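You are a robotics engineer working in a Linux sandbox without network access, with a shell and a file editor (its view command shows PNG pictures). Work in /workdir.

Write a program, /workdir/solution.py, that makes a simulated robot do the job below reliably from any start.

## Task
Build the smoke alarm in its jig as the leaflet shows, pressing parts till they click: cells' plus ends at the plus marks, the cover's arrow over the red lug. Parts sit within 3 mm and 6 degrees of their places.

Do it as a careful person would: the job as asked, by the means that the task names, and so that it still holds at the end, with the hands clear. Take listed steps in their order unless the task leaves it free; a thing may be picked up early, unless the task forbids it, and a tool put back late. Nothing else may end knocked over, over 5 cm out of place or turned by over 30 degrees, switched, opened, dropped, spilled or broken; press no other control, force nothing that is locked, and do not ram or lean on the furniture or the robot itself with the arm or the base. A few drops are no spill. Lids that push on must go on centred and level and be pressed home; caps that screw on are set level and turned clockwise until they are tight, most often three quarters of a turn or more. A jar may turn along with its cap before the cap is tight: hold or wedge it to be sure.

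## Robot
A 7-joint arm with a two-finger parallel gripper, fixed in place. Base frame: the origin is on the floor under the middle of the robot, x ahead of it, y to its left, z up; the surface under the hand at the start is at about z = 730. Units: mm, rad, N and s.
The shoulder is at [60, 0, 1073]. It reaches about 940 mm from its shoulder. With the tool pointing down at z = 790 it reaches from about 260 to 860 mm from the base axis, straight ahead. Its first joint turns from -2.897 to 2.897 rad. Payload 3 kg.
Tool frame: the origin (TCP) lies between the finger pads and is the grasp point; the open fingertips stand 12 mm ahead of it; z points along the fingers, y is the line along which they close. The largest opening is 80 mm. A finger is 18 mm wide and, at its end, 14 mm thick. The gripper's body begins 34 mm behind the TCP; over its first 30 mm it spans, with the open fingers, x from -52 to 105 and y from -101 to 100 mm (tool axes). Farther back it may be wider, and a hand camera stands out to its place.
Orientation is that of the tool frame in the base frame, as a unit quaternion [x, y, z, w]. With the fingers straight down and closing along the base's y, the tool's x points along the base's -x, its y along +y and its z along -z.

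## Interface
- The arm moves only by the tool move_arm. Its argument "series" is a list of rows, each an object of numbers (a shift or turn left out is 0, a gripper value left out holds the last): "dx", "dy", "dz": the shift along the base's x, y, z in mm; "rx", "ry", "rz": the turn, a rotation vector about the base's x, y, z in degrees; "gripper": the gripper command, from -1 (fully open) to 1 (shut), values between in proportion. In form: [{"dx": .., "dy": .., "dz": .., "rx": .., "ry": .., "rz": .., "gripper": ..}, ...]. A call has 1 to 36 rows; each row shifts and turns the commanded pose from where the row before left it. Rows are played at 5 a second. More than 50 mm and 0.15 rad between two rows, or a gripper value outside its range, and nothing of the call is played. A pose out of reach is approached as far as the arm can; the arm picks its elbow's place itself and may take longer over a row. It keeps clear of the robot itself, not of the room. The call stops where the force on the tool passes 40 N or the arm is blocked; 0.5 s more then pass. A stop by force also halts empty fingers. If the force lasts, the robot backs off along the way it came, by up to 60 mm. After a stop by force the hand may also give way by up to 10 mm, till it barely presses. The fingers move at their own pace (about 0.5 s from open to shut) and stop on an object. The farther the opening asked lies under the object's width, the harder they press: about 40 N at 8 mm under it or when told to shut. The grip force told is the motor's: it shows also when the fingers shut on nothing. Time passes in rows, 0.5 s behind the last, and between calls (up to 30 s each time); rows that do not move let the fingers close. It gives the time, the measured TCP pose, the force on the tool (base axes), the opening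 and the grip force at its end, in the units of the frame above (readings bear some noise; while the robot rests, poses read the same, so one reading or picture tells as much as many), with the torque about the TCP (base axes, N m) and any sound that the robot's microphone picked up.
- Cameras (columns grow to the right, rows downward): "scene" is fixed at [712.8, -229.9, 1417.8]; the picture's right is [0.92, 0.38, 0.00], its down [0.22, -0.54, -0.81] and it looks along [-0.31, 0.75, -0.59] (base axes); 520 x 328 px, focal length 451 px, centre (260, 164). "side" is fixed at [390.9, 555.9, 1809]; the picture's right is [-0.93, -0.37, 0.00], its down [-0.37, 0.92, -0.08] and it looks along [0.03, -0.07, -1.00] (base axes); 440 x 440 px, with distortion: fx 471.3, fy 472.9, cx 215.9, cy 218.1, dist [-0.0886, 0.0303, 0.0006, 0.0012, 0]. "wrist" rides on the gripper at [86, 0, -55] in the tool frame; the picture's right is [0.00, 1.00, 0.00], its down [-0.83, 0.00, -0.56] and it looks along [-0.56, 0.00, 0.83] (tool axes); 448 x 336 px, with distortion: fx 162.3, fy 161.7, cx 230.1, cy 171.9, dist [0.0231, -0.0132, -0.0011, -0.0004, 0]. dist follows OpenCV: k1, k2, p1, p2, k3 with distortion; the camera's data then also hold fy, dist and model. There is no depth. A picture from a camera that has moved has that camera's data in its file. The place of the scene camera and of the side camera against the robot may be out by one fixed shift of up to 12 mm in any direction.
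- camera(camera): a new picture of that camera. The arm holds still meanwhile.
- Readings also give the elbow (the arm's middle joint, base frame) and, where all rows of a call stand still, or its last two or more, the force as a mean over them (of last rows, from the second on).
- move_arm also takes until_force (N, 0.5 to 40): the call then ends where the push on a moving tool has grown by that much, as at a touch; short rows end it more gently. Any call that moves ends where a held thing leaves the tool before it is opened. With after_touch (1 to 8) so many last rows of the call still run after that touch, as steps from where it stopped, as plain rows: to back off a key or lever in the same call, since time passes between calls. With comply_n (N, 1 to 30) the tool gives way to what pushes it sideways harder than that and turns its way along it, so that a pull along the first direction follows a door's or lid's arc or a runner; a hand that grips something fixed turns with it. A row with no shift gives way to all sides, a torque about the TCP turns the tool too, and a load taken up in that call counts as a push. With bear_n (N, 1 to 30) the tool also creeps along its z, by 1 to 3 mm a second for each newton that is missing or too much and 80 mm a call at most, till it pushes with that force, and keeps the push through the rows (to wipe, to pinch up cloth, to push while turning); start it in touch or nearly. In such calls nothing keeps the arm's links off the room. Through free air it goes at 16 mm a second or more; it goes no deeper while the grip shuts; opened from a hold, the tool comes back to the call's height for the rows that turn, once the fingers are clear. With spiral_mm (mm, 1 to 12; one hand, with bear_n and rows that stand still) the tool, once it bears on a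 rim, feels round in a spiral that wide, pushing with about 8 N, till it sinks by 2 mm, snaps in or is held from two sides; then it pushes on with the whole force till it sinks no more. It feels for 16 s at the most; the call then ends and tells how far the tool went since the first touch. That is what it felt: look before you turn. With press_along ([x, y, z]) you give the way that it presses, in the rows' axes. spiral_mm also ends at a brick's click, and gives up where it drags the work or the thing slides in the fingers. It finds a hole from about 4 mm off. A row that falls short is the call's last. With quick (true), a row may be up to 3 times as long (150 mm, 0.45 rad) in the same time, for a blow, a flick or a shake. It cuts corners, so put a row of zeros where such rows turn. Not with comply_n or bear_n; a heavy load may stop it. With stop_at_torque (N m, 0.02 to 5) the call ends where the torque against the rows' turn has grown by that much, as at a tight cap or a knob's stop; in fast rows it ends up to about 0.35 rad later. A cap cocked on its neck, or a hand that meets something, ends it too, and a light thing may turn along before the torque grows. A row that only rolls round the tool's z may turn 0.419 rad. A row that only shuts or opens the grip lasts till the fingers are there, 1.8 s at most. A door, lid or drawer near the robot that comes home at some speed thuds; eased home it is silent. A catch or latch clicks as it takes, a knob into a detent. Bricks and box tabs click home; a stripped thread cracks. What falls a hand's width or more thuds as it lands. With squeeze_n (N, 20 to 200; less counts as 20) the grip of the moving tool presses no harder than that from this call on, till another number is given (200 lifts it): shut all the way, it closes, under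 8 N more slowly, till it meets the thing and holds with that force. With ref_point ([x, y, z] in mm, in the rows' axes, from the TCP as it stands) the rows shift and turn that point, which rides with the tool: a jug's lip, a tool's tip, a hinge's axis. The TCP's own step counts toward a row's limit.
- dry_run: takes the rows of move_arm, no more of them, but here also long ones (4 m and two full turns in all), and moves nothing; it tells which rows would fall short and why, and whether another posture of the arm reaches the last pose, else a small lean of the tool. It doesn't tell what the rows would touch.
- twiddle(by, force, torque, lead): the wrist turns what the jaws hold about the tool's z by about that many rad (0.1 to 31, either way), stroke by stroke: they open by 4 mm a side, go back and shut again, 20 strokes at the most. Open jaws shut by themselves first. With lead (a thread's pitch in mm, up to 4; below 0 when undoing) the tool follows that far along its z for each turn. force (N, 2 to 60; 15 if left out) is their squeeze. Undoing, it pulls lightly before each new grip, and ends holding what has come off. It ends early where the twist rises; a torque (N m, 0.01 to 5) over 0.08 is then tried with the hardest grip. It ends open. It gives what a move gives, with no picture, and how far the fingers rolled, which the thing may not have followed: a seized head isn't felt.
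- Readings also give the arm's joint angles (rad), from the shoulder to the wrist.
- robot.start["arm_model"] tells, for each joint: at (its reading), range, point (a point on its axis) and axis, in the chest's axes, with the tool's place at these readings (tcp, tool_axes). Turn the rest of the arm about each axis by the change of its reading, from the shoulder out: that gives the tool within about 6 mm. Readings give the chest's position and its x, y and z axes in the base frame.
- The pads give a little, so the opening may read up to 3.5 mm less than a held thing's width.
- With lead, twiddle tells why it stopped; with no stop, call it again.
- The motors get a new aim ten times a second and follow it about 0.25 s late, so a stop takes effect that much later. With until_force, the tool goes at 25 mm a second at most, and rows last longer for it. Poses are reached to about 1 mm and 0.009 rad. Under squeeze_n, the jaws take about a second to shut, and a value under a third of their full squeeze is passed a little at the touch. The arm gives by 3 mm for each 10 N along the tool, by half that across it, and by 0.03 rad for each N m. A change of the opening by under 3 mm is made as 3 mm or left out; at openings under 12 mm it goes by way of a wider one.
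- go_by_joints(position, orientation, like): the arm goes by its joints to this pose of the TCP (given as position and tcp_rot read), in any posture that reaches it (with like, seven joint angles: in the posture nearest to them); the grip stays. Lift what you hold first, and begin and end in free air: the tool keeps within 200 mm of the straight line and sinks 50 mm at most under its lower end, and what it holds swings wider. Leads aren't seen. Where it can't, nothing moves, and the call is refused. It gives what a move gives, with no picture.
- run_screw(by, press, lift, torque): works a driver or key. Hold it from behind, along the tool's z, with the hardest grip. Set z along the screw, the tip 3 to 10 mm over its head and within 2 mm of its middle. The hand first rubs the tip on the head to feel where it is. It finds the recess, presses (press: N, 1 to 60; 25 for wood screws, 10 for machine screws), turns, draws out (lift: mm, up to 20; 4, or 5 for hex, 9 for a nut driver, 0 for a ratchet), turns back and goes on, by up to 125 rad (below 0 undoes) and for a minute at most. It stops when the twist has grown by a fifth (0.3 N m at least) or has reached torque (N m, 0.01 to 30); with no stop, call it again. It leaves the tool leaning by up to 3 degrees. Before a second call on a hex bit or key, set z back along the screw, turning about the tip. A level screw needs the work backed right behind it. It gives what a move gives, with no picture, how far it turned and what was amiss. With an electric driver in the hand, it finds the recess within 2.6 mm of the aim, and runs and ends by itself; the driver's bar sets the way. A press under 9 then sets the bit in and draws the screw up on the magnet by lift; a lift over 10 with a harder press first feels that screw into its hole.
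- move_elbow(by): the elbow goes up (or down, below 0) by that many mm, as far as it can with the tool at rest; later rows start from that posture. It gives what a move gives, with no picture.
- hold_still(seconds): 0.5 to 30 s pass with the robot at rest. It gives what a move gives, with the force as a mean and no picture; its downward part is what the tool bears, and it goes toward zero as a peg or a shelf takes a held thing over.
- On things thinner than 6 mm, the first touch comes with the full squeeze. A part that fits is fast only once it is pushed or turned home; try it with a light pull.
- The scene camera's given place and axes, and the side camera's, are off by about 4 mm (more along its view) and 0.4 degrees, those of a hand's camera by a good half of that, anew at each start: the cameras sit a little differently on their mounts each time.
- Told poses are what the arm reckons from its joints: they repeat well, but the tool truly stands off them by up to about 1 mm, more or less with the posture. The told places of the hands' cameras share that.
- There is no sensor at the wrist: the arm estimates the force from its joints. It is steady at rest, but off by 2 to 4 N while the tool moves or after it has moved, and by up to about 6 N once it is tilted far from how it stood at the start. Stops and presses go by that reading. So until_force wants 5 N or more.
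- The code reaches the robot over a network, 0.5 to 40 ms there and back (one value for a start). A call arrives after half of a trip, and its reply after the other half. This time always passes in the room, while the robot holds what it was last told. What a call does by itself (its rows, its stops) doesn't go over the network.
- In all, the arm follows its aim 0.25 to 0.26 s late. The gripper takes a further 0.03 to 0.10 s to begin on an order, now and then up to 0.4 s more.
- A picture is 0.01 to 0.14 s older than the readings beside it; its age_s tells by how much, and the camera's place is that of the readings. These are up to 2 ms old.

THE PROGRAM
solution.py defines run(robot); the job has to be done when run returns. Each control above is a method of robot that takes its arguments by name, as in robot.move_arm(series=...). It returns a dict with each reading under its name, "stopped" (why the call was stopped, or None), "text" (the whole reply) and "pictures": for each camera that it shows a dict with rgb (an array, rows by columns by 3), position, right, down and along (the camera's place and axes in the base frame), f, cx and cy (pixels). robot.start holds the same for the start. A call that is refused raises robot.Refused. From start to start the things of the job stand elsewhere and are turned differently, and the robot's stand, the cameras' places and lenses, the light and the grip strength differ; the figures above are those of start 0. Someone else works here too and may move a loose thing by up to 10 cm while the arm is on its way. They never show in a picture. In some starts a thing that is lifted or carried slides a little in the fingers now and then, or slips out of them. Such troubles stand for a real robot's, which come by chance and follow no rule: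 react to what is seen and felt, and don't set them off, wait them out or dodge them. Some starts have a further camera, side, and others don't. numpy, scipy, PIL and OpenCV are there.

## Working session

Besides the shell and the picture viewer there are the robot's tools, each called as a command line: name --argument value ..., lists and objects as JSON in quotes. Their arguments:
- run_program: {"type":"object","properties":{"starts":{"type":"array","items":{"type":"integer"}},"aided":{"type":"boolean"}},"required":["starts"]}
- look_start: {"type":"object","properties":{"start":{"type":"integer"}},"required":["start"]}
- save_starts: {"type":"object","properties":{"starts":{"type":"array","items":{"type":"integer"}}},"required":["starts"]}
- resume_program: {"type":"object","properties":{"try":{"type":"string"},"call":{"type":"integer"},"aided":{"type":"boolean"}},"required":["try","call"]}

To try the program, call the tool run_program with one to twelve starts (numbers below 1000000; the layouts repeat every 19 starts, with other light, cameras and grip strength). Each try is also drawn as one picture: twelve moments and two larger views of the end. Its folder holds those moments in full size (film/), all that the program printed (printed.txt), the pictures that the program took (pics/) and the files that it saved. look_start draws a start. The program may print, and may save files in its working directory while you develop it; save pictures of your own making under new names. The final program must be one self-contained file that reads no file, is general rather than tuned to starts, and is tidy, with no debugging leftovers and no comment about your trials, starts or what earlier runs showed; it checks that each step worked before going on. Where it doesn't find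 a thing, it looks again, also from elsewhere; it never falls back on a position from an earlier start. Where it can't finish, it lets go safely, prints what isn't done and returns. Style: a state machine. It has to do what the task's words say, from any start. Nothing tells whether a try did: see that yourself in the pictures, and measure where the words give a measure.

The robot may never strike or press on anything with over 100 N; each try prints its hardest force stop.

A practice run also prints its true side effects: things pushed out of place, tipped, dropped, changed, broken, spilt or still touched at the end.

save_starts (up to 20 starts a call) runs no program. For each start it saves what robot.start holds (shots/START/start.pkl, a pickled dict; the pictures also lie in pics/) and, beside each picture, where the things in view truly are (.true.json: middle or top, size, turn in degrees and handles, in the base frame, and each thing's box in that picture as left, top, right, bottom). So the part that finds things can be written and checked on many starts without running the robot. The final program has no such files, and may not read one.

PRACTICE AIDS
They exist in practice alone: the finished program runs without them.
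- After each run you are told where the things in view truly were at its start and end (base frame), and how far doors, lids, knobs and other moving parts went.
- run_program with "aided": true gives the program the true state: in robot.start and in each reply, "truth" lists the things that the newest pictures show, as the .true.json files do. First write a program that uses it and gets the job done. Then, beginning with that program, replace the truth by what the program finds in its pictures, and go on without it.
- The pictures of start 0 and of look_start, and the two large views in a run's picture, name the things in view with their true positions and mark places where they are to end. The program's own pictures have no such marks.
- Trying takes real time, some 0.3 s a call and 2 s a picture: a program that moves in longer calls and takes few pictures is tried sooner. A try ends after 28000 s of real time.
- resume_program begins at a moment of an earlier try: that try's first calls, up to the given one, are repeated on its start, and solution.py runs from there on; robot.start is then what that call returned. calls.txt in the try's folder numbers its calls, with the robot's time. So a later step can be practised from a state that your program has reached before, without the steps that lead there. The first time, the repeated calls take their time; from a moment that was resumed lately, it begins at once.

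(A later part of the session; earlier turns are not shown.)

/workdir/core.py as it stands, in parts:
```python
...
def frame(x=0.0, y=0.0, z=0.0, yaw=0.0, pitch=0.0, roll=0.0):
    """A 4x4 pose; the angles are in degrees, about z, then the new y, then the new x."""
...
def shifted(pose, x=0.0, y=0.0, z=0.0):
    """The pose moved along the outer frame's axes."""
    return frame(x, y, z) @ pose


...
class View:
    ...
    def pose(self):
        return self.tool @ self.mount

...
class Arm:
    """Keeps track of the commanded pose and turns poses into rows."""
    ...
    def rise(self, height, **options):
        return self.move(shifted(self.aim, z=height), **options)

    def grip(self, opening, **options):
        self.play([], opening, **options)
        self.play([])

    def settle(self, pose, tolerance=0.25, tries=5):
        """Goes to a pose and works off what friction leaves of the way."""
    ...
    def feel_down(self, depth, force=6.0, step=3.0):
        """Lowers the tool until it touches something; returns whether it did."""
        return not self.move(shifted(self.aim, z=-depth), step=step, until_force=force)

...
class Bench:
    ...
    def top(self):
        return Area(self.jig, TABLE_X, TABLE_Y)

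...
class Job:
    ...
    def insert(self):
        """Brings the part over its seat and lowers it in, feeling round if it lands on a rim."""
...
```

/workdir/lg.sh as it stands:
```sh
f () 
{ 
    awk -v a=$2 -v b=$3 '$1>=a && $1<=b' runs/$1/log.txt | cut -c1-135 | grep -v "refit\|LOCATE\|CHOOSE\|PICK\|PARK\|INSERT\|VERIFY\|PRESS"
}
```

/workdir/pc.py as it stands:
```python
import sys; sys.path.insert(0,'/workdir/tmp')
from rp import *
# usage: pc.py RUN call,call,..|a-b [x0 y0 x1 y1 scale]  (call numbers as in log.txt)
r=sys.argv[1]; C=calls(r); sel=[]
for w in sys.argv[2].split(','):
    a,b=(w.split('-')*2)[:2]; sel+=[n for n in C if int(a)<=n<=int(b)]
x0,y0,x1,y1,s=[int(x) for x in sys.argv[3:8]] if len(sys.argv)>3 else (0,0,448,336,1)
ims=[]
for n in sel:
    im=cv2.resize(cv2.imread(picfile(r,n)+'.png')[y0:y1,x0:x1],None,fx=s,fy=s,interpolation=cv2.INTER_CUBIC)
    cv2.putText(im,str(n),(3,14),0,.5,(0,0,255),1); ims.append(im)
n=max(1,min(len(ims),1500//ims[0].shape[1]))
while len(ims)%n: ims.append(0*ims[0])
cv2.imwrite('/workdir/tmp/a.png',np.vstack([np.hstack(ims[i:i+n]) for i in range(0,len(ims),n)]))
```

run_program --starts '[51,52,53,54,55,56,57,58]' --aided true

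```text
start 51: the program ran to its end; ended at 1149 s after 878 calls; force stops 1, the hardest at 40 N; side effects: none; picture: runs/030_start51/film.png
truly, at the start (base frame, mm): alarm shell middle [303.0, 657.0, 738.0], turned 132.0 degrees; green circuit board middle [192.0, 578.0, 750.0], turned -50.0 degrees; insect screen middle [287.0, 488.0, 743.0], turned -144.0 degrees; black sensor chamber middle [321.0, 364.0, 735.0], turned -135.0 degrees; orange emitter middle [646.0, 156.0, 734.0], turned 9.0 degrees; purple receiver middle [355.0, 277.0, 734.0], turned 1.0 degrees; brass horn middle [556.0, 520.0, 738.0], turned -153.0 degrees; blue radio module middle [502.0, 564.0, 736.0], turned 6.0 degrees; red light pipe middle [396.0, 264.0, 736.0], turned 68.0 degrees; grey chamber lid middle [779.0, 316.0, 736.0], turned 73.0 degrees; purple cell middle [112.0, 571.0, 737.0], turned 173.0 degrees; purple cell middle [242.0, 431.0, 737.0], turned 54.0 degrees; alarm cover middle [629.0, 345.0, 752.0], turned 131.0 degrees; teal test button middle [603.0, 115.0, 736.0], turned 168.0 degrees; yellow dust cap middle [505.0, 203.0, 744.0], turned 138.0 degrees; blue plug middle [652.0, 31.0, 737.0], turned 45.0 degrees
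truly, at the end (base frame, mm): alarm shell middle [442.0, 455.0, 748.0], turned -45.0 degrees; green circuit board middle [445.0, 459.0, 757.0], turned -45.0 degrees; insect screen middle [444.0, 459.0, 763.0], turned -142.0 degrees; black sensor chamber middle [445.0, 459.0, 755.0], turned -45.0 degrees; orange emitter middle [439.0, 465.0, 761.0], turned -46.0 degrees; purple receiver middle [451.0, 454.0, 761.0], turned -45.0 degrees; brass horn middle [417.0, 492.0, 758.0], turned -109.0 degrees; blue radio module middle [469.0, 419.0, 760.0], turned 135.0 degrees; red light pipe middle [402.0, 473.0, 761.0], turned 45.0 degrees; grey chamber lid middle [444.0, 459.0, 779.0], turned 162.0 degrees; purple cell middle [478.0, 492.0, 750.0], turned -45.0 degrees; purple cell middle [412.0, 426.0, 750.0], turned -45.0 degrees; alarm cover middle [445.0, 459.0, 769.0], turned -46.0 degrees; teal test button middle [462.0, 412.0, 783.0], turned -168.0 degrees; yellow dust cap middle [445.0, 459.0, 791.0], turned 157.0 degrees; leaflet middle [621.0, 635.0, 863.0], turned -45.0 degrees
left 0 jig [444.9 459.8]

start 52: the program ran to its end; ended at 991 s after 723 calls; force stops 1, the hardest at 43 N; side effects: none; picture: runs/030_start52/film.png
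truly, at the start (base frame, mm): alarm shell middle [246.0, 726.0, 738.0], turned -48.0 degrees; green circuit board middle [128.0, 647.0, 748.0], turned -58.0 degrees; insect screen middle [572.0, 174.0, 743.0], turned -116.0 degrees; black sensor chamber middle [392.0, 645.0, 735.0], turned 124.0 degrees; orange emitter middle [233.0, 570.0, 734.0], turned -44.0 degrees; purple receiver middle [528.0, 106.0, 734.0], turned -106.0 degrees; brass horn middle [286.0, 456.0, 738.0], turned 139.0 degrees; blue radio module middle [69.0, 569.0, 736.0], turned -40.0 degrees; red light pipe middle [454.0, 303.0, 736.0], turned -88.0 degrees; grey chamber lid middle [331.0, 353.0, 736.0], turned 83.0 degrees; purple cell middle [32.0, 548.0, 737.0], turned 144.0 degrees; purple cell middle [219.0, 493.0, 737.0], turned 32.0 degrees; alarm cover middle [561.0, 397.0, 752.0], turned -30.0 degrees; teal test button middle [526.0, 210.0, 736.0], turned -40.0 degrees; yellow dust cap middle [692.0, 318.0, 744.0], turned 54.0 degrees
truly, at the end (base frame, mm): alarm shell middle [406.0, 492.0, 748.0], turned -45.0 degrees; green circuit board middle [410.0, 497.0, 757.0], turned -45.0 degrees; insect screen middle [572.0, 174.0, 743.0], turned -116.0 degrees; black sensor chamber middle [410.0, 497.0, 755.0], turned -46.0 degrees; orange emitter middle [404.0, 502.0, 761.0], turned -45.0 degrees; purple receiver middle [416.0, 491.0, 761.0], turned -46.0 degrees; brass horn middle [286.0, 456.0, 738.0], turned 139.0 degrees; blue radio module middle [62.0, 630.0, 740.0], turned 15.0 degrees; red light pipe middle [367.0, 511.0, 761.0], turned 179.0 degrees; grey chamber lid middle [331.0, 353.0, 736.0], turned 83.0 degrees; purple cell middle [32.0, 548.0, 737.0], turned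 144.0 degrees; purple cell middle [219.0, 493.0, 737.0], turned 32.0 degrees; alarm cover middle [561.0, 397.0, 752.0], turned -30.0 degrees; teal test button middle [526.0, 210.0, 736.0], turned -40.0 degrees; yellow dust cap middle [692.0, 318.0, 744.0], turned 54.0 degrees
left 9 jig [409.4 495.2]

start 53: the program ran to its end; ended at 1292 s after 976 calls; force stops 2, the hardest at 42 N; side effects: none; picture: runs/030_start53/film.png
truly, at the start (base frame, mm): alarm shell middle [332.0, 630.0, 738.0], turned 160.0 degrees; green circuit board middle [403.0, 447.0, 745.0], turned -145.0 degrees; insect screen middle [480.0, 233.0, 743.0], turned -51.0 degrees; black sensor chamber middle [397.0, 293.0, 735.0], turned -174.0 degrees; orange emitter middle [787.0, 211.0, 734.0], turned 43.0 degrees; purple receiver middle [509.0, 181.0, 734.0], turned -19.0 degrees; brass horn middle [486.0, 519.0, 738.0], turned 51.0 degrees; blue radio module middle [421.0, 198.0, 736.0], turned 69.0 degrees; red light pipe middle [685.0, 390.0, 736.0], turned 55.0 degrees; grey chamber lid middle [635.0, 71.0, 736.0], turned 156.0 degrees; purple cell middle [172.0, 494.0, 737.0], turned -169.0 degrees; purple cell middle [260.0, 361.0, 737.0], turned 131.0 degrees; alarm cover middle [711.0, 277.0, 752.0], turned -44.0 degrees; teal test button middle [689.0, 148.0, 736.0], turned 47.0 degrees; yellow dust cap middle [579.0, 123.0, 744.0], turned -41.0 degrees
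truly, at the end (base frame, mm): alarm shell middle [514.0, 385.0, 748.0], turned -45.0 degrees; green circuit board middle [518.0, 389.0, 757.0], turned -45.0 degrees; insect screen middle [518.0, 388.0, 763.0], turned -26.0 degrees; black sensor chamber middle [518.0, 389.0, 755.0], turned -45.0 degrees; orange emitter middle [512.0, 394.0, 761.0], turned -46.0 degrees; purple receiver middle [524.0, 383.0, 761.0], turned -46.0 degrees; brass horn middle [490.0, 422.0, 758.0], turned 51.0 degrees; blue radio module middle [542.0, 349.0, 760.0], turned 135.0 degrees; red light pipe middle [475.0, 403.0, 761.0], turned -169.0 degrees; grey chamber lid middle [518.0, 388.0, 779.0], turned 168.0 degrees; purple cell middle [484.0, 356.0, 750.0], turned -45.0 degrees; purple cell middle [550.0, 422.0, 750.0], turned -45.0 degrees; alarm cover middle [517.0, 389.0, 769.0], turned -45.0 degrees; teal test button middle [536.0, 342.0, 783.0], turned 72.0 degrees; yellow dust cap middle [517.0, 389.0, 791.0], turned -7.0 degrees; leaflet middle [692.0, 565.0, 863.0], turned -45.0 degrees
left 0 jig [516.5 388.6]

start 54: the program ran to its end; ended at 1141 s after 908 calls; force stops 2, the hardest at 70 N; side effects: none; picture: runs/030_start54/film.png
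truly, at the start (base frame, mm): alarm shell middle [308.0, 691.0, 738.0], turned -138.0 degrees; green circuit board middle [137.0, 595.0, 748.0], turned -46.0 degrees; insect screen middle [337.0, 325.0, 743.0], turned 154.0 degrees; black sensor chamber middle [240.0, 532.0, 735.0], turned -48.0 degrees; orange emitter middle [500.0, 355.0, 734.0], turned -111.0 degrees; purple receiver middle [431.0, 144.0, 734.0], turned -68.0 degrees; brass horn middle [131.0, 467.0, 738.0], turned 10.0 degrees; blue radio module middle [233.0, 383.0, 736.0], turned -118.0 degrees; red light pipe middle [254.0, 312.0, 736.0], turned 133.0 degrees; grey chamber lid middle [432.0, 314.0, 736.0], turned -41.0 degrees; purple cell middle [20.0, 536.0, 737.0], turned 174.0 degrees; purple cell middle [189.0, 452.0, 737.0], turned 24.0 degrees; alarm cover middle [576.0, 225.0, 752.0], turned 139.0 degrees; teal test button middle [435.0, 195.0, 736.0], turned 30.0 degrees; yellow dust cap middle [485.0, 97.0, 744.0], turned 57.0 degrees; blue plug middle [581.0, 31.0, 737.0], turned 45.0 degrees
truly, at the end (base frame, mm): alarm shell middle [372.0, 456.0, 748.0], turned -45.0 degrees; green circuit board middle [376.0, 460.0, 757.0], turned -45.0 degrees; insect screen middle [376.0, 461.0, 763.0], turned 165.0 degrees; black sensor chamber middle [376.0, 460.0, 755.0], turned -45.0 degrees; orange emitter middle [370.0, 466.0, 761.0], turned -45.0 degrees; purple receiver middle [381.0, 454.0, 763.0], turned -43.0 degrees; brass horn middle [348.0, 493.0, 758.0], turned -27.0 degrees; blue radio module middle [400.0, 420.0, 760.0], turned -45.0 degrees; red light pipe middle [333.0, 474.0, 761.0], turned -35.0 degrees; grey chamber lid middle [376.0, 461.0, 779.0], turned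 -18.0 degrees; purple cell middle [342.0, 426.0, 750.0], turned -45.0 degrees; purple cell middle [409.0, 493.0, 750.0], turned -45.0 degrees; alarm cover middle [376.0, 460.0, 769.0], turned -45.0 degrees; teal test button middle [394.0, 413.0, 783.0], turned 49.0 degrees; yellow dust cap middle [376.0, 460.0, 791.0], turned 106.0 degrees; leaflet middle [634.0, 544.0, 863.0], turned -42.0 degrees
left 0 jig [375.4 460. ]

start 55: the program ran to its end; ended at 1224 s after 983 calls; force stops 0; side effects: none; picture: runs/030_start55/film.png
truly, at the start (base frame, mm): alarm shell middle [260.0, 707.0, 738.0], turned -120.0 degrees; green circuit board middle [183.0, 591.0, 750.0], turned -45.0 degrees; insect screen middle [420.0, 605.0, 743.0], turned -125.0 degrees; black sensor chamber middle [283.0, 392.0, 735.0], turned 76.0 degrees; orange emitter middle [176.0, 504.0, 734.0], turned -12.0 degrees; purple receiver middle [307.0, 459.0, 734.0], turned 132.0 degrees; brass horn middle [372.0, 640.0, 738.0], turned 81.0 degrees; blue radio module middle [85.0, 620.0, 736.0], turned 128.0 degrees; red light pipe middle [363.0, 243.0, 736.0], turned -170.0 degrees; grey chamber lid middle [499.0, 263.0, 736.0], turned -95.0 degrees; purple cell middle [240.0, 480.0, 737.0], turned -73.0 degrees; purple cell middle [211.0, 428.0, 737.0], turned 132.0 degrees; alarm cover middle [601.0, 346.0, 752.0], turned -144.0 degrees; teal test button middle [417.0, 358.0, 736.0], turned -69.0 degrees; yellow dust cap middle [326.0, 319.0, 744.0], turned 56.0 degrees; red plug middle [667.0, 117.0, 737.0], turned 45.0 degrees
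truly, at the end (base frame, mm): alarm shell middle [406.0, 492.0, 748.0], turned -45.0 degrees; green circuit board middle [409.0, 496.0, 757.0], turned -45.0 degrees; insect screen middle [410.0, 497.0, 763.0], turned -100.0 degrees; black sensor chamber middle [409.0, 496.0, 755.0], turned -44.0 degrees; orange emitter middle [404.0, 501.0, 761.0], turned -44.0 degrees; purple receiver middle [415.0, 490.0, 761.0], turned 136.0 degrees; brass horn middle [382.0, 529.0, 758.0], turned 81.0 degrees; blue radio module middle [434.0, 456.0, 760.0], turned -45.0 degrees; red light pipe middle [366.0, 509.0, 761.0], turned 16.0 degrees; grey chamber lid middle [410.0, 497.0, 779.0], turned -70.0 degrees; purple cell middle [442.0, 528.0, 750.0], turned -45.0 degrees; purple cell middle [376.0, 462.0, 750.0], turned -45.0 degrees; alarm cover middle [409.0, 495.0, 769.0], turned -46.0 degrees; teal test button middle [427.0, 448.0, 783.0], turned -73.0 degrees; yellow dust cap middle [409.0, 495.0, 791.0], turned 58.0 degrees; leaflet middle [569.0, 686.0, 863.0], turned -45.0 degrees
left 0 jig [410.7 494.9]

start 56: the program ran to its end; ended at 1134 s after 916 calls; force stops 0; side effects: none; picture: runs/030_start56/film.png
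truly, at the start (base frame, mm): alarm shell middle [404.0, 656.0, 738.0], turned -46.0 degrees; green circuit board middle [386.0, 444.0, 739.0], turned -28.0 degrees; insect screen middle [451.0, 234.0, 743.0], turned -135.0 degrees; black sensor chamber middle [516.0, 608.0, 735.0], turned -124.0 degrees; orange emitter middle [479.0, 566.0, 734.0], turned 108.0 degrees; purple receiver middle [479.0, 275.0, 734.0], turned -99.0 degrees; brass horn middle [524.0, 241.0, 738.0], turned -140.0 degrees; blue radio module middle [419.0, 306.0, 736.0], turned -75.0 degrees; red light pipe middle [554.0, 292.0, 736.0], turned 94.0 degrees; grey chamber lid middle [609.0, 239.0, 736.0], turned -57.0 degrees; purple cell middle [287.0, 486.0, 740.0], turned 16.0 degrees; purple cell middle [315.0, 385.0, 737.0], turned 41.0 degrees; alarm cover middle [733.0, 295.0, 752.0], turned -43.0 degrees; teal test button middle [759.0, 102.0, 736.0], turned -163.0 degrees; yellow dust cap middle [695.0, 149.0, 744.0], turned 156.0 degrees
truly, at the end (base frame, mm): alarm shell middle [547.0, 420.0, 748.0], turned -45.0 degrees; green circuit board middle [550.0, 424.0, 757.0], turned -45.0 degrees; insect screen middle [549.0, 424.0, 763.0], turned -106.0 degrees; black sensor chamber middle [550.0, 424.0, 755.0], turned -46.0 degrees; orange emitter middle [545.0, 430.0, 761.0], turned 134.0 degrees; purple receiver middle [556.0, 419.0, 761.0], turned -46.0 degrees; brass horn middle [523.0, 457.0, 758.0], turned -120.0 degrees; blue radio module middle [574.0, 384.0, 760.0], turned -45.0 degrees; red light pipe middle [508.0, 438.0, 761.0], turned 42.0 degrees; grey chamber lid middle [549.0, 424.0, 779.0], turned -42.0 degrees; purple cell middle [584.0, 457.0, 750.0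], turned -45.0 degrees; purple cell middle [518.0, 391.0, 750.0], turned -45.0 degrees; alarm cover middle [551.0, 424.0, 769.0], turned -45.0 degrees; teal test button middle [569.0, 377.0, 783.0], turned -124.0 degrees; yellow dust cap middle [551.0, 424.0, 791.0], turned -173.0 degrees; leaflet middle [727.0, 600.0, 863.0], turned -45.0 degrees
left 0 jig [551.  425.1]

start 57: the program ran to its end; ended at 1039 s after 808 calls; force stops 1, the hardest at 70 N; side effects: none; picture: runs/030_start57/film.png
truly, at the start (base frame, mm): alarm shell middle [305.0, 734.0, 738.0], turned -50.0 degrees; green circuit board middle [236.0, 602.0, 751.0], turned -32.0 degrees; insect screen middle [418.0, 370.0, 743.0], turned -153.0 degrees; black sensor chamber middle [418.0, 656.0, 735.0], turned -132.0 degrees; orange emitter middle [549.0, 446.0, 734.0], turned -132.0 degrees; purple receiver middle [580.0, 290.0, 734.0], turned 63.0 degrees; brass horn middle [459.0, 310.0, 738.0], turned 171.0 degrees; blue radio module middle [368.0, 332.0, 736.0], turned 152.0 degrees; red light pipe middle [458.0, 421.0, 736.0], turned -145.0 degrees; grey chamber lid middle [307.0, 509.0, 736.0], turned 129.0 degrees; purple cell middle [88.0, 638.0, 737.0], turned 143.0 degrees; purple cell middle [147.0, 527.0, 737.0], turned 156.0 degrees; alarm cover middle [682.0, 364.0, 752.0], turned 59.0 degrees; teal test button middle [512.0, 407.0, 736.0], turned 26.0 degrees; yellow dust cap middle [345.0, 431.0, 744.0], turned -58.0 degrees
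truly, at the end (base frame, mm): alarm shell middle [442.0, 527.0, 748.0], turned -45.0 degrees; green circuit board middle [445.0, 531.0, 757.0], turned -45.0 degrees; insect screen middle [446.0, 531.0, 763.0], turned -140.0 degrees; black sensor chamber middle [445.0, 531.0, 755.0], turned -45.0 degrees; orange emitter middle [440.0, 537.0, 761.0], turned 135.0 degrees; purple receiver middle [451.0, 525.0, 761.0], turned -45.0 degrees; brass horn middle [418.0, 564.0, 758.0], turned 170.0 degrees; blue radio module middle [470.0, 491.0, 760.0], turned 135.0 degrees; red light pipe middle [403.0, 545.0, 761.0], turned 165.0 degrees; grey chamber lid middle [446.0, 531.0, 779.0], turned 122.0 degrees; purple cell middle [412.0, 497.0, 750.0], turned -45.0 degrees; purple cell middle [478.0, 564.0, 750.0], turned -45.0 degrees; alarm cover middle [445.0, 530.0, 769.0], turned -46.0 degrees; teal test button middle [463.0, 483.0, 783.0], turned 32.0 degrees; yellow dust cap middle [445.0, 530.0, 791.0], turned -52.0 degrees; leaflet middle [621.0, 706.0, 863.0], turned -45.0 degrees
left 0 jig [445.1 531.4]

start 58: the program ran to its end; ended at 1173 s after 917 calls; force stops 0; side effects: none; picture: runs/030_start58/film.png
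truly, at the start (base frame, mm): alarm shell middle [343.0, 582.0, 738.0], turned -132.0 degrees; green circuit board middle [272.0, 491.0, 750.0], turned -45.0 degrees; insect screen middle [525.0, 161.0, 743.0], turned -118.0 degrees; black sensor chamber middle [161.0, 485.0, 735.0], turned -134.0 degrees; orange emitter middle [387.0, 377.0, 734.0], turned -72.0 degrees; purple receiver middle [522.0, 264.0, 734.0], turned -147.0 degrees; brass horn middle [585.0, 240.0, 738.0], turned 58.0 degrees; blue radio module middle [188.0, 548.0, 736.0], turned 124.0 degrees; red light pipe middle [537.0, 489.0, 736.0], turned -9.0 degrees; grey chamber lid middle [395.0, 288.0, 736.0], turned -154.0 degrees; purple cell middle [191.0, 419.0, 741.0], turned 53.0 degrees; purple cell middle [218.0, 385.0, 741.0], turned 87.0 degrees; alarm cover middle [757.0, 254.0, 752.0], turned -43.0 degrees; teal test button middle [362.0, 452.0, 736.0], turned 18.0 degrees; yellow dust cap middle [665.0, 112.0, 744.0], turned 148.0 degrees; blue plug middle [723.0, -40.0, 737.0], turned 45.0 degrees
truly, at the end (base frame, mm): alarm shell middle [513.0, 385.0, 748.0], turned -46.0 degrees; green circuit board middle [518.0, 388.0, 757.0], turned -46.0 degrees; insect screen middle [518.0, 387.0, 763.0], turned -76.0 degrees; black sensor chamber middle [518.0, 388.0, 755.0], turned -45.0 degrees; orange emitter middle [512.0, 394.0, 761.0], turned 135.0 degrees; purple receiver middle [523.0, 382.0, 761.0], turned 135.0 degrees; brass horn middle [490.0, 422.0, 758.0], turned 84.0 degrees; blue radio module middle [541.0, 348.0, 760.0], turned -46.0 degrees; red light pipe middle [475.0, 402.0, 761.0], turned -99.0 degrees; grey chamber lid middle [518.0, 387.0, 779.0], turned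 -154.0 degrees; purple cell middle [483.0, 355.0, 750.0], turned -45.0 degrees; purple cell middle [550.0, 421.0, 750.0], turned -46.0 degrees; alarm cover middle [517.0, 388.0, 769.0], turned -46.0 degrees; teal test button middle [535.0, 341.0, 783.0], turned 12.0 degrees; yellow dust cap middle [517.0, 388.0, 791.0], turned -179.0 degrees; leaflet middle [621.0, 611.0, 863.0], turned -50.0 degrees
left 0 jig [516.8 387.9]
```

```bash
cd /workdir; python3 sm.py 030 | cut -c1-420
```

```text
== 030_start51
   shell 69 survey@19 hand@53 0.91 [2.6, 0.4, -0.8, -0.3, -0.5, -2.3]
   chamber 173 survey@105 press@156
   emitter 231 park@190
   receiver 293 park@248
   pipe 367 park@310 STOP@361 stopped in row 2: F passed its limit
   radio 512 park@385 park@410 park@439 park@464
   screen 599 hops2
   lid 661 park@617
   cap 877 hops1
== 030_start52
   shell 101 survey@19 <<shell: it has moved>> recover@49 survey@52 hand@83 0.82 [-3.5, 1.5, -0.7, 0.3, 0.2, -2.6]
   chamber 224 survey@136 park@169 press@205
   emitter 311 park@240 park@265
   receiver 394 park@327 park@350
   pipe 464 park@408 STOP@457 stopped in row 3: F passed its limit
   END score@468 0.56 <<radio: it has moved>> recover@472 survey@475 score@495 0.60 <<radio: it has moved>> recover@500 survey@503 score@523 0.57 <<radio: it has moved>> recover@531 survey@534 score@554 0.61 <<radio: it has moved>> recover@562 survey@565 score@585 0.59 <<radio: it has moved>> recover@592 survey@595 score@615 0.58 <<radio: it has moved>> recover@623 survey@626 score@646 0.63 <<radio: it has moved>> re
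== 030_start53
   shell 68 survey@19 hand@50 0.80 [-2.2, -0.7, -0.8, -0.5, -0.0, 2.0]
   chamber 308 survey@101 STOP@135 stopped in row 22: the held thing left the tool; the commanded <<chamber: it slipped out of the fingers>> recover@135 survey@138 score@158 0.60 <<chamber: what the fingers hold does not come loose>> recover@171 survey@174 score@194 0.63 hand@206 0.16 [0.0, 2.2, 0.0, 0.0, 0.0, 0.0] <<chamber: what the fingers hold does not come loose>> recover@207 survey@210 score@230 0.64 STOP@238 s
   emitter 406 survey@308 park@341 park@366
   receiver 492 park@423 park@447
   pipe 581 park@507 park@532 STOP@574 stopped in row 2: F passed its limit
   radio 651 park@598 press@631
   screen 736 hops2
   cap 975 hand@954 0.93 [0.5, 0.1, 5.9, -0.2, 1.0, 0.0]
== 030_start54
   shell 71 survey@19
   chamber 159 survey@107
   emitter 255 park@174 park@196 hops3
   receiver 356 park@271 park@296 heard pop hops4
   pipe 446 park@373 park@395 STOP@439 stopped in row 3: F passed its limit
   radio 558 park@463 park@488 park@517
   second cell 780 park@729
   cover 828 hand@799 0.87 [0.1, -0.2, 1.5, 0.1, 0.2, -3.0] press@812 STOP@821 stopped in row 3: F passed its limit
== 030_start55
   shell 71 survey@19 hand@53 0.79 [2.1, -0.1, -0.6, 0.2, -0.1, 1.7]
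   chamber 327 survey@103 <<chamber: it does not go into its seat>> hops24 recover@263 park@264 press@311
   emitter 411 park@344 park@365
   receiver 495 park@428 park@448
   pipe 562 park@512
   radio 647 park@576 park@599
   lid 781 press@764
== 030_start56
   shell 105 survey@19 <<shell: the fingers met something on the way down>> recover@50 survey@53 hand@87 0.79 [-2.2, 0.9, -1.1, 0.6, -0.1, -2.1]
   emitter 265 park@198 park@220
   receiver 353 park@282 park@307
   pipe 472 park@370 park@395 park@420
   radio 553 park@485 park@510
   first cell 743 park@690
   second cell 802 survey@743
   cap 915 hops1
== 030_start57
   shell 73 survey@19 hand@53 0.73 [-0.2, -0.4, 1.9, 0.6, -2.8, -0.6] hops1
   chamber 172 survey@103 press@154
   emitter 231 park@188
   receiver 288 park@248
   pipe 377 park@305 park@327
   radio 467 park@394 park@419 STOP@441 stopped in row 1: F passed its limit
   cover 734 hand@698 0.89 [0.1, -0.1, 2.6, 0.1, 0.2, -0.0] press@716
== 030_start58
   shell 68 survey@19 hand@50 0.83 [-2.6, -0.0, -0.7, 0.2, -0.1, -2.5]
   chamber 168 survey@101 press@150
   emitter 264 park@185 park@209 hops2
   receiver 325 park@278
   pipe 417 park@340 park@362
   radio 529 park@434 park@459 hops2 press@512
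   screen 620 hops2
   second cell 765 survey@704
   cover 827 survey@765 press@811
   cap 916 hops2
```

```bash
cd /workdir && . ./lg.sh; echo 54 receiver; f 030_start54 312 357; cat runs/030_start54/sounds.txt | head -12; echo 54 pipe;  f 030_start54 425 446; echo 54 cover; f 030_start54 795 828;  echo 57 radio; f 030_start57 433 467
```

```text
54 receiver
312    feel False z 749.6 dz -21.9 F [-0.  2.  0.]
315    hand 0.86 [-0.5 -0.5 -0.8] [-0.  -0.7  0. ] w 11.1 [0.86] truth d[-0.7 -0.7 -0.1] yaw -33.0 tilt 0 z[730.0, 749.0]
318    hand 0.91 [0. 0. 0.] [0. 0. 0.] w 11.1 [0.85 0.91] truth d[-0.6 -0.5 -0.1] yaw -47.0 tilt 1 z[770.0, 789.0]
323    feel True z 776.0 dz 5.0 F [-0.  2.  2.]
329    feel True z 776.1 dz 5.1 F [-2.  1.  1.]
335    feel True z 776.2 dz 5.2 F [-1.  1.  1.]
338    feel True z 775.4 dz 4.4 F [-1.  1. -0.]
343    feel True z 772.7 dz 1.7 F [-0.  1.  3.]
347     heard snap F [-4.0, -4.6, 19.9]
348     heard pop F [-1.0, -0.6, 4.2]
348    pushed 21 dz 1.9
356    verify receiver 0.90 [0.65 -0.36 2.92 | -2.7 -1.4 -0.1] truth d[-0.4 -0.2 -1.1] yaw -46.0 tilt 0 z[753.0, 772.0]
356 >> receiver: seated
211.0 heard: snap
325.4 heard: snap
444.0 heard: snap
445.1 heard: pop
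564.1 heard: snap
700.7 heard: snap
739.8 heard: snap
827.6 heard: snap
885.0 heard: snap
974.3 heard: snap
1039.6 heard: snap
1079.8 heard: snap
54 pipe
425    feel True z 771.3 dz 2.1 F [-2.  1.  3.]
433    feel True z 784.7 dz 1.2 F [-2.  1.  2.]
439     heard snap F [1.4, 1.4, 1.3]
439     STOP stopped in row 3: the force on the tool passed its limit at 56 N (the readings are from after the stop); the c [1.4, 1.4, 
440    pushed 38 dz -1.8
446    verify pipe 0.81 [0.61 -0.09 0.44 | -150.0 1.6 1.0] truth d[-0.3 -0.6  0.1] yaw -37.0 tilt 0 z[750.0, 772.0]
446 >> pipe: seated
54 cover
796    hand 0.91 [-0.  -0.6  0.7] [ 0.1  0.4 -0. ] w 53.1 [0.91 0.91 0.91] truth d[-0.5  0.2  1. ] yaw 139.0 tilt 0 z[730.0, 774.0]
799    hand 0.87 [ 0.1 -0.2  1.5] [ 0.1  0.2 -3. ] w 53.1 [0.22 0.87] truth d[-0.9 -0.6  0.4] yaw -42.0 tilt 1 z[765.0, 811.0]
803    feel True z 794.6 dz 1.4 F [-1.  0.  4.]
809    pushed 21 dz 1.4
809    off [0.1 0.7]
809    centred [0.1 0.7] [-1.  0.  4.]
816    feel True z 804.2 dz 1.6 F [-2.  2.  1.]
821     heard snap F [-5.6, -0.6, 5.7]
821     STOP stopped in row 3: the force on the tool passed its limit at 70 N (the readings are from after the stop); the c [-5.6, -0.6
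822    pushed 38 dz 0.4
828    verify cover 0.89 [0.33 0.12 0.17 | 0.7 0.1 -0.3] truth d[-0.8 -0.6  0.4] yaw -45.0 tilt 0 z[747.0, 791.0]
828 >> cover: seated
57 radio
439    moved False 0.84 truth d[ 0.2 -0.2 -0.1] yaw 119.0 tilt 0 z[730.0, 750.0]
440    feel False z 749.9 dz -34.0 F [ 0. -0.  2.]
441     STOP stopped in row 1: the force on the tool passed its limit at 70 N (the readings are from after the stop); the c [0.6, -0.4,
443    hand 0.91 [-0.  -0.  -0.4] [-0.  -0.3  0.3] w 12.2 [0.91] truth d[ 0.2 -1.2 -0.6] yaw 117.0 tilt 0 z[730.0, 750.0]
446    hand 0.89 [-0.3  0.   1.1] [-0.1 -0.9  0. ] w 12.2 [0.35 0.89] truth d[-0.5 -1.  -0.5] yaw 135.0 tilt 0 z[766.0, 786.0]
453    feel True z 772.5 dz 1.7 F [ 2. -1.  1.]
458     heard snap F [-0.8, -5.8, 15.9]
459    pushed 21 dz 0.7
467    verify radio 0.72 [0.11 -0.05 1.69 | 179.8 0.2 0.4] truth d[ 0.6 -1.  -1.5] yaw 135.0 tilt 0 z[750.0, 770.0]
467 >> radio: seated
```

```bash
cd /workdir && python3 - <<'EOF'
import glob,re,collections
A=collections.defaultdict(list)
for D in sorted(glob.glob('runs/0[23][0678]_*/log.txt')):
    st='';sub='';n0=0
    for l in open(D):
        w=l.split()
        if len(w)<2: continue
        if w[1] in('INSERT','PRESS'): st=w[1]; sub=w[2]
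        if w[1]=='feel': n0=int(w[0])
        if 'heard snap' in l: A[sub].append('%s%d'%('p' if st=='PRESS' else '',int(w[0])-n0))
for k,v in A.items(): print(k,' '.join(v))
EOF
cat > solution.py <<'EOF'
def run(robot):
    t=robot.start['time']
    r=robot.move_arm(series=[{"gripper":1}], squeeze_n=100)
    print(r['time']-t,r['width'],r['finger_force'],r['stopped'])
    r=robot.move_arm(series=[{"dz":0}])
    print(r['time']-t,r['width'],r['finger_force'],r['stopped'])
    r=robot.move_arm(series=[{"gripper":0.5}])
    print(r['time']-t,r['width'],r['finger_force'],r['stopped'])
    r=robot.move_arm(series=[{"gripper":1}], squeeze_n=60)
    print(r['time']-t,r['width'],r['finger_force'],r['stopped'])
    r=robot.move_arm(series=[{"gripper":0.5}])
    r=robot.move_arm(series=[{"gripper":1}], squeeze_n=200)
    print(r['time']-t,r['width'],r['finger_force'],r['stopped'])
EOF
sed -n 439,443p runs/030_start57/calls.txt
```

```text
chamber 5 5 p6 p7 5 4 6 p5 4 6 5 p6 p5 5 5 p5 5 p5 p6
emitter 8 3 7 5 5 13 p13 3 3 13 2 3 3 3 3 3 8 4 3
receiver 4 4 3 5 13 3 3 3 4 2 p3 7 4 2 4 3 8 4 3
pipe p6 p7 p7 p1 p6 p7 p6 p7 p12 p7 p6 p6 p7 p7 p12 p7
radio 4 p7 6 5 p5 5 p6 3 5 5 5 p6
horn 5 4 4 6 4 5 4 4 5 5 5 3
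lid 5 4 5 5 4 6 4 5 p5 5 4 5
first p9 p3 p5 p3 p1 p10 p3 p3 p4 p1 p12 p3
cover 6 6 p6 6 5 5 p5 5 6 p5 p5
button 4 3 4 2 3 3 3 3 3 4 2
second p3 p8 p3 p8 p1 p8 p10 p9 p5 p10
cap 4 6 5 5 5 5 5 5 4 6
439 576.4 s camera
440 577.9 s move_arm
441 578.8 s move_arm
442 579.6 s move_arm
443 579.6 s camera
```

resume_program --try "030_start57" --call 440

```text
start 57: the program ran to its end; ended at 584 s after 6 calls; force stops 1, the hardest at 70 N; side effects: sa radio is still touched; picture: runs/031_start57/film.png
truly, at the start (base frame, mm): alarm shell middle [305.0, 734.0, 738.0], turned -50.0 degrees; green circuit board middle [236.0, 602.0, 751.0], turned -32.0 degrees; insect screen middle [418.0, 370.0, 743.0], turned -153.0 degrees; black sensor chamber middle [418.0, 656.0, 735.0], turned -132.0 degrees; orange emitter middle [549.0, 446.0, 734.0], turned -132.0 degrees; purple receiver middle [580.0, 290.0, 734.0], turned 63.0 degrees; brass horn middle [459.0, 310.0, 738.0], turned 171.0 degrees; blue radio module middle [368.0, 332.0, 736.0], turned 152.0 degrees; red light pipe middle [458.0, 421.0, 736.0], turned -145.0 degrees; grey chamber lid middle [307.0, 509.0, 736.0], turned 129.0 degrees; purple cell middle [88.0, 638.0, 737.0], turned 143.0 degrees; purple cell middle [147.0, 527.0, 737.0], turned 156.0 degrees; alarm cover middle [682.0, 364.0, 752.0], turned 59.0 degrees; teal test button middle [512.0, 407.0, 736.0], turned 26.0 degrees; yellow dust cap middle [345.0, 431.0, 744.0], turned -58.0 degrees
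truly, at the end (base frame, mm): alarm shell middle [442.0, 528.0, 748.0], turned -45.0 degrees; green circuit board middle [445.0, 532.0, 757.0], turned -45.0 degrees; insect screen middle [418.0, 370.0, 743.0], turned -153.0 degrees; black sensor chamber middle [445.0, 532.0, 755.0], turned -46.0 degrees; orange emitter middle [440.0, 537.0, 761.0], turned 135.0 degrees; purple receiver middle [451.0, 526.0, 761.0], turned -46.0 degrees; brass horn middle [459.0, 310.0, 738.0], turned 171.0 degrees; blue radio module middle [292.0, 381.0, 740.0], turned 117.0 degrees; red light pipe middle [403.0, 546.0, 761.0], turned 164.0 degrees; grey chamber lid middle [307.0, 509.0, 736.0], turned 129.0 degrees; purple cell middle [88.0, 638.0, 737.0], turned 143.0 degrees; purple cell middle [147.0, 527.0, 737.0], turned 156.0 degrees; alarm cover middle [682.0, 364.0, 752.0], turned 59.0 degrees; teal test button middle [512.0, 407.0, 736.0], turned 26.0 degrees; yellow dust cap middle [345.0, 431.0, 744.0], turned -58.0 degrees
0.8999999999999773 12.2 30.7 stopped in row 1: the force on the tool passed its limit at 70 N (the readings are from after the stop); the commanded pose is now the measured one
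1.7000000000000455 12.2 31.0 None
2.8999999999999773 20.2 0.0 None
3.800000000000068 12.2 30.8 None
6.0 12.2 31.4 None
```

```bash
cd /workdir && python3 pc.py 030_start57 439,443 164 130 304 270 4; cat > solution.py <<'EOF'
def run(robot):
    t=robot.start['time']; print(robot.start['width'],robot.start['position'])
    r=robot.move_arm(series=[{"gripper":1}], squeeze_n=30)
    print(r['time']-t,r['width'],r['finger_force'],r['stopped'],r['position'])
    r=robot.move_arm(series=[{"dz":0}])
    print(r['time']-t,r['width'],r['finger_force'],r['stopped'])
    r=robot.move_arm(series=[{"dz":0}], squeeze_n=200)
    print(r['time']-t,r['width'],r['finger_force'],r['stopped'])
EOF
```

```text
(no output)
```

View /workdir/tmp/a.png

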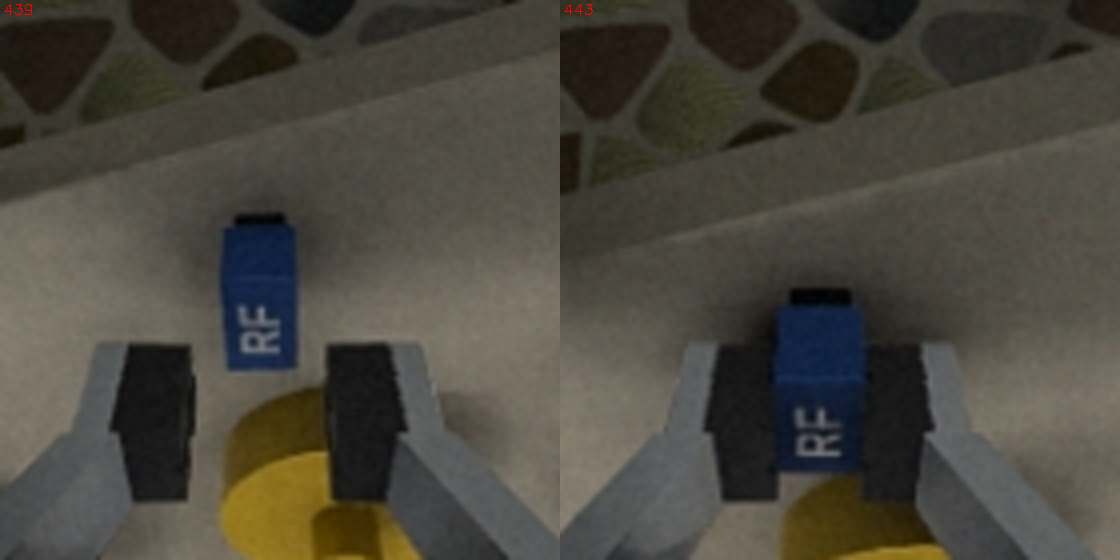

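resume_program --try "030_start57" --call 440

```text
start 57: the program ran to its end; ended at 580 s after 3 calls; force stops 1, the hardest at 70 N; side effects: sa radio is still touched; picture: runs/032_start57/film.png
truly, at the start (base frame, mm): alarm shell middle [305.0, 734.0, 738.0], turned -50.0 degrees; green circuit board middle [236.0, 602.0, 751.0], turned -32.0 degrees; insect screen middle [418.0, 370.0, 743.0], turned -153.0 degrees; black sensor chamber middle [418.0, 656.0, 735.0], turned -132.0 degrees; orange emitter middle [549.0, 446.0, 734.0], turned -132.0 degrees; purple receiver middle [580.0, 290.0, 734.0], turned 63.0 degrees; brass horn middle [459.0, 310.0, 738.0], turned 171.0 degrees; blue radio module middle [368.0, 332.0, 736.0], turned 152.0 degrees; red light pipe middle [458.0, 421.0, 736.0], turned -145.0 degrees; grey chamber lid middle [307.0, 509.0, 736.0], turned 129.0 degrees; purple cell middle [88.0, 638.0, 737.0], turned 143.0 degrees; purple cell middle [147.0, 527.0, 737.0], turned 156.0 degrees; alarm cover middle [682.0, 364.0, 752.0], turned 59.0 degrees; teal test button middle [512.0, 407.0, 736.0], turned 26.0 degrees; yellow dust cap middle [345.0, 431.0, 744.0], turned -58.0 degrees
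truly, at the end (base frame, mm): alarm shell middle [442.0, 528.0, 748.0], turned -45.0 degrees; green circuit board middle [445.0, 532.0, 757.0], turned -45.0 degrees; insect screen middle [418.0, 370.0, 743.0], turned -153.0 degrees; black sensor chamber middle [445.0, 532.0, 755.0], turned -46.0 degrees; orange emitter middle [440.0, 537.0, 761.0], turned 135.0 degrees; purple receiver middle [451.0, 526.0, 761.0], turned -46.0 degrees; brass horn middle [459.0, 310.0, 738.0], turned 171.0 degrees; blue radio module middle [292.0, 381.0, 740.0], turned 117.0 degrees; red light pipe middle [403.0, 546.0, 761.0], turned 164.0 degrees; grey chamber lid middle [307.0, 509.0, 736.0], turned 129.0 degrees; purple cell middle [88.0, 638.0, 737.0], turned 143.0 degrees; purple cell middle [147.0, 527.0, 737.0], turned 156.0 degrees; alarm cover middle [682.0, 364.0, 752.0], turned 59.0 degrees; teal test button middle [512.0, 407.0, 736.0], turned 26.0 degrees; yellow dust cap middle [345.0, 431.0, 744.0], turned -58.0 degrees
21.2 [291.9, 382.0, 750.1]
0.8999999999999773 12.2 30.7 stopped in row 1: the force on the tool passed its limit at 70 N (the readings are from after the stop); the commanded pose is now the measured one [291.8, 381.9, 750.4]
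1.7000000000000455 12.2 31.0 None
2.3999999999999773 12.2 30.8 None
```

```bash
cd /workdir && cat > solution.py <<'EOF'
def run(robot):
    t=robot.start['time']
    r=robot.move_arm(series=[{"gripper":1-13.6/40}])
    print(r['time']-t,r['width'],r['finger_force'],r['stopped'],r['position'])
    r=robot.move_arm(series=[{"gripper":1}])
    print(r['time']-t,r['width'],r['finger_force'],r['stopped'])
    for k in range(12):
        robot.move_arm(series=[{"gripper":1-21.6/40}]);  robot.move_arm(series=[{"dy":.3*(-1)**k*(k%4),"dx":.2*(-1)**k*(k%4)}])
        r=robot.move_arm(series=[{"gripper":1}]); print(r['stopped'] and r['stopped'][50:70],end=' ')
EOF
```

```text
(no output)
```

resume_program --try "030_start57" --call 440

```text
start 57: the program ran to its end; ended at 611 s after 38 calls; force stops 1, the hardest at 51 N; side effects: sa radio is still touched; picture: runs/033_start57/film.png
truly, at the start (base frame, mm): alarm shell middle [305.0, 734.0, 738.0], turned -50.0 degrees; green circuit board middle [236.0, 602.0, 751.0], turned -32.0 degrees; insect screen middle [418.0, 370.0, 743.0], turned -153.0 degrees; black sensor chamber middle [418.0, 656.0, 735.0], turned -132.0 degrees; orange emitter middle [549.0, 446.0, 734.0], turned -132.0 degrees; purple receiver middle [580.0, 290.0, 734.0], turned 63.0 degrees; brass horn middle [459.0, 310.0, 738.0], turned 171.0 degrees; blue radio module middle [368.0, 332.0, 736.0], turned 152.0 degrees; red light pipe middle [458.0, 421.0, 736.0], turned -145.0 degrees; grey chamber lid middle [307.0, 509.0, 736.0], turned 129.0 degrees; purple cell middle [88.0, 638.0, 737.0], turned 143.0 degrees; purple cell middle [147.0, 527.0, 737.0], turned 156.0 degrees; alarm cover middle [682.0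, 364.0, 752.0], turned 59.0 degrees; teal test button middle [512.0, 407.0, 736.0], turned 26.0 degrees; yellow dust cap middle [345.0, 431.0, 744.0], turned -58.0 degrees
truly, at the end (base frame, mm): alarm shell middle [442.0, 528.0, 748.0], turned -45.0 degrees; green circuit board middle [445.0, 532.0, 757.0], turned -45.0 degrees; insect screen middle [418.0, 370.0, 743.0], turned -153.0 degrees; black sensor chamber middle [445.0, 532.0, 755.0], turned -46.0 degrees; orange emitter middle [440.0, 537.0, 761.0], turned 135.0 degrees; purple receiver middle [451.0, 526.0, 761.0], turned -46.0 degrees; brass horn middle [459.0, 310.0, 738.0], turned 171.0 degrees; blue radio module middle [291.0, 380.0, 740.0], turned 118.0 degrees; red light pipe middle [403.0, 546.0, 761.0], turned 164.0 degrees; grey chamber lid middle [307.0, 509.0, 736.0], turned 129.0 degrees; purple cell middle [88.0, 638.0, 737.0], turned 143.0 degrees; purple cell middle [147.0, 527.0, 737.0], turned 156.0 degrees; alarm cover middle [682.0, 364.0, 752.0], turned 59.0 degrees; teal test button middle [512.0, 407.0, 736.0], turned 26.0 degrees; yellow dust cap middle [345.0, 431.0, 744.0], turned -58.0 degrees
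1.0 13.3 0.1 None [291.9, 382.0, 750.2]
1.8999999999999773 12.2 31.2 None
 limit at 51 N (the  None None None None None None None None None None None
```

```bash
cd /workdir && cat > solution.py <<'EOF'
import sys; sys.path.insert(0,'/workdir')
from core import *
def run(robot):
    a=Arm(robot); top=a.pose.copy(); print(top[:3,3])
    a.rise(10); a.grip(80); t=top@frame(y=47); a.settle(shifted(t,z=10)); a.feel_down(14,6,2); print(a.pose[:3,3])
    for k in range(10):
        if a.clicks or not a.rise(-2,rest=2): break
        print(a.force.round(0),a.pose[2,3],end='; ')
    print(a.stopped,a.clicks,a.force)
EOF
```

```text
(no output)
```

resume_program --try "030_start54" --call 816

```text
start 54: the program ran to its end; ended at 1051 s after 16 calls; force stops 1, the hardest at 56 N; side effects: sa cover is still touched; picture: runs/034_start54/film.png
truly, at the start (base frame, mm): alarm shell middle [308.0, 691.0, 738.0], turned -138.0 degrees; green circuit board middle [137.0, 595.0, 748.0], turned -46.0 degrees; insect screen middle [337.0, 325.0, 743.0], turned 154.0 degrees; black sensor chamber middle [240.0, 532.0, 735.0], turned -48.0 degrees; orange emitter middle [500.0, 355.0, 734.0], turned -111.0 degrees; purple receiver middle [431.0, 144.0, 734.0], turned -68.0 degrees; brass horn middle [131.0, 467.0, 738.0], turned 10.0 degrees; blue radio module middle [233.0, 383.0, 736.0], turned -118.0 degrees; red light pipe middle [254.0, 312.0, 736.0], turned 133.0 degrees; grey chamber lid middle [432.0, 314.0, 736.0], turned -41.0 degrees; purple cell middle [20.0, 536.0, 737.0], turned 174.0 degrees; purple cell middle [189.0, 452.0, 737.0], turned 24.0 degrees; alarm cover middle [576.0, 225.0, 752.0], turned 139.0 degrees; teal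 test button middle [435.0, 195.0, 736.0], turned 30.0 degrees; yellow dust cap middle [485.0, 97.0, 744.0], turned 57.0 degrees; blue plug middle [581.0, 31.0, 737.0], turned 45.0 degrees
truly, at the end (base frame, mm): alarm shell middle [371.0, 457.0, 748.0], turned -45.0 degrees; green circuit board middle [375.0, 461.0, 757.0], turned -45.0 degrees; insect screen middle [376.0, 461.0, 763.0], turned 166.0 degrees; black sensor chamber middle [375.0, 461.0, 755.0], turned -45.0 degrees; orange emitter middle [370.0, 466.0, 761.0], turned -45.0 degrees; purple receiver middle [381.0, 455.0, 763.0], turned -42.0 degrees; brass horn middle [348.0, 494.0, 758.0], turned -27.0 degrees; blue radio module middle [399.0, 421.0, 760.0], turned -45.0 degrees; red light pipe middle [332.0, 475.0, 761.0], turned -35.0 degrees; grey chamber lid middle [376.0, 461.0, 779.0], turned -17.0 degrees; purple cell middle [342.0, 427.0, 750.0], turned -45.0 degrees; purple cell middle [408.0, 494.0, 750.0], turned -45.0 degrees; alarm cover middle [375.0, 460.0, 769.0], turned -45.0 degrees; teal test button middle [435.0, 195.0, 736.0], turned 30.0 degrees; yellow dust cap middle [485.0, 97.0, 744.0], turned 57.0 degrees; leaflet middle [634.0, 544.0, 863.0], turned -42.0 degrees
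[374.9 460.7 804.3]
[329.7 449.  804.3]
[-2.  2.  5.] 804.0; [-2.  1.  9.] 803.5; [-4.  1. 12.] 803.2; [-4. -1. 17.] 802.8; [-4. -2. 21.] 802.4; [-6. -5. 23.] 801.4; None 1 [-5.66 -4.58 22.87]
```

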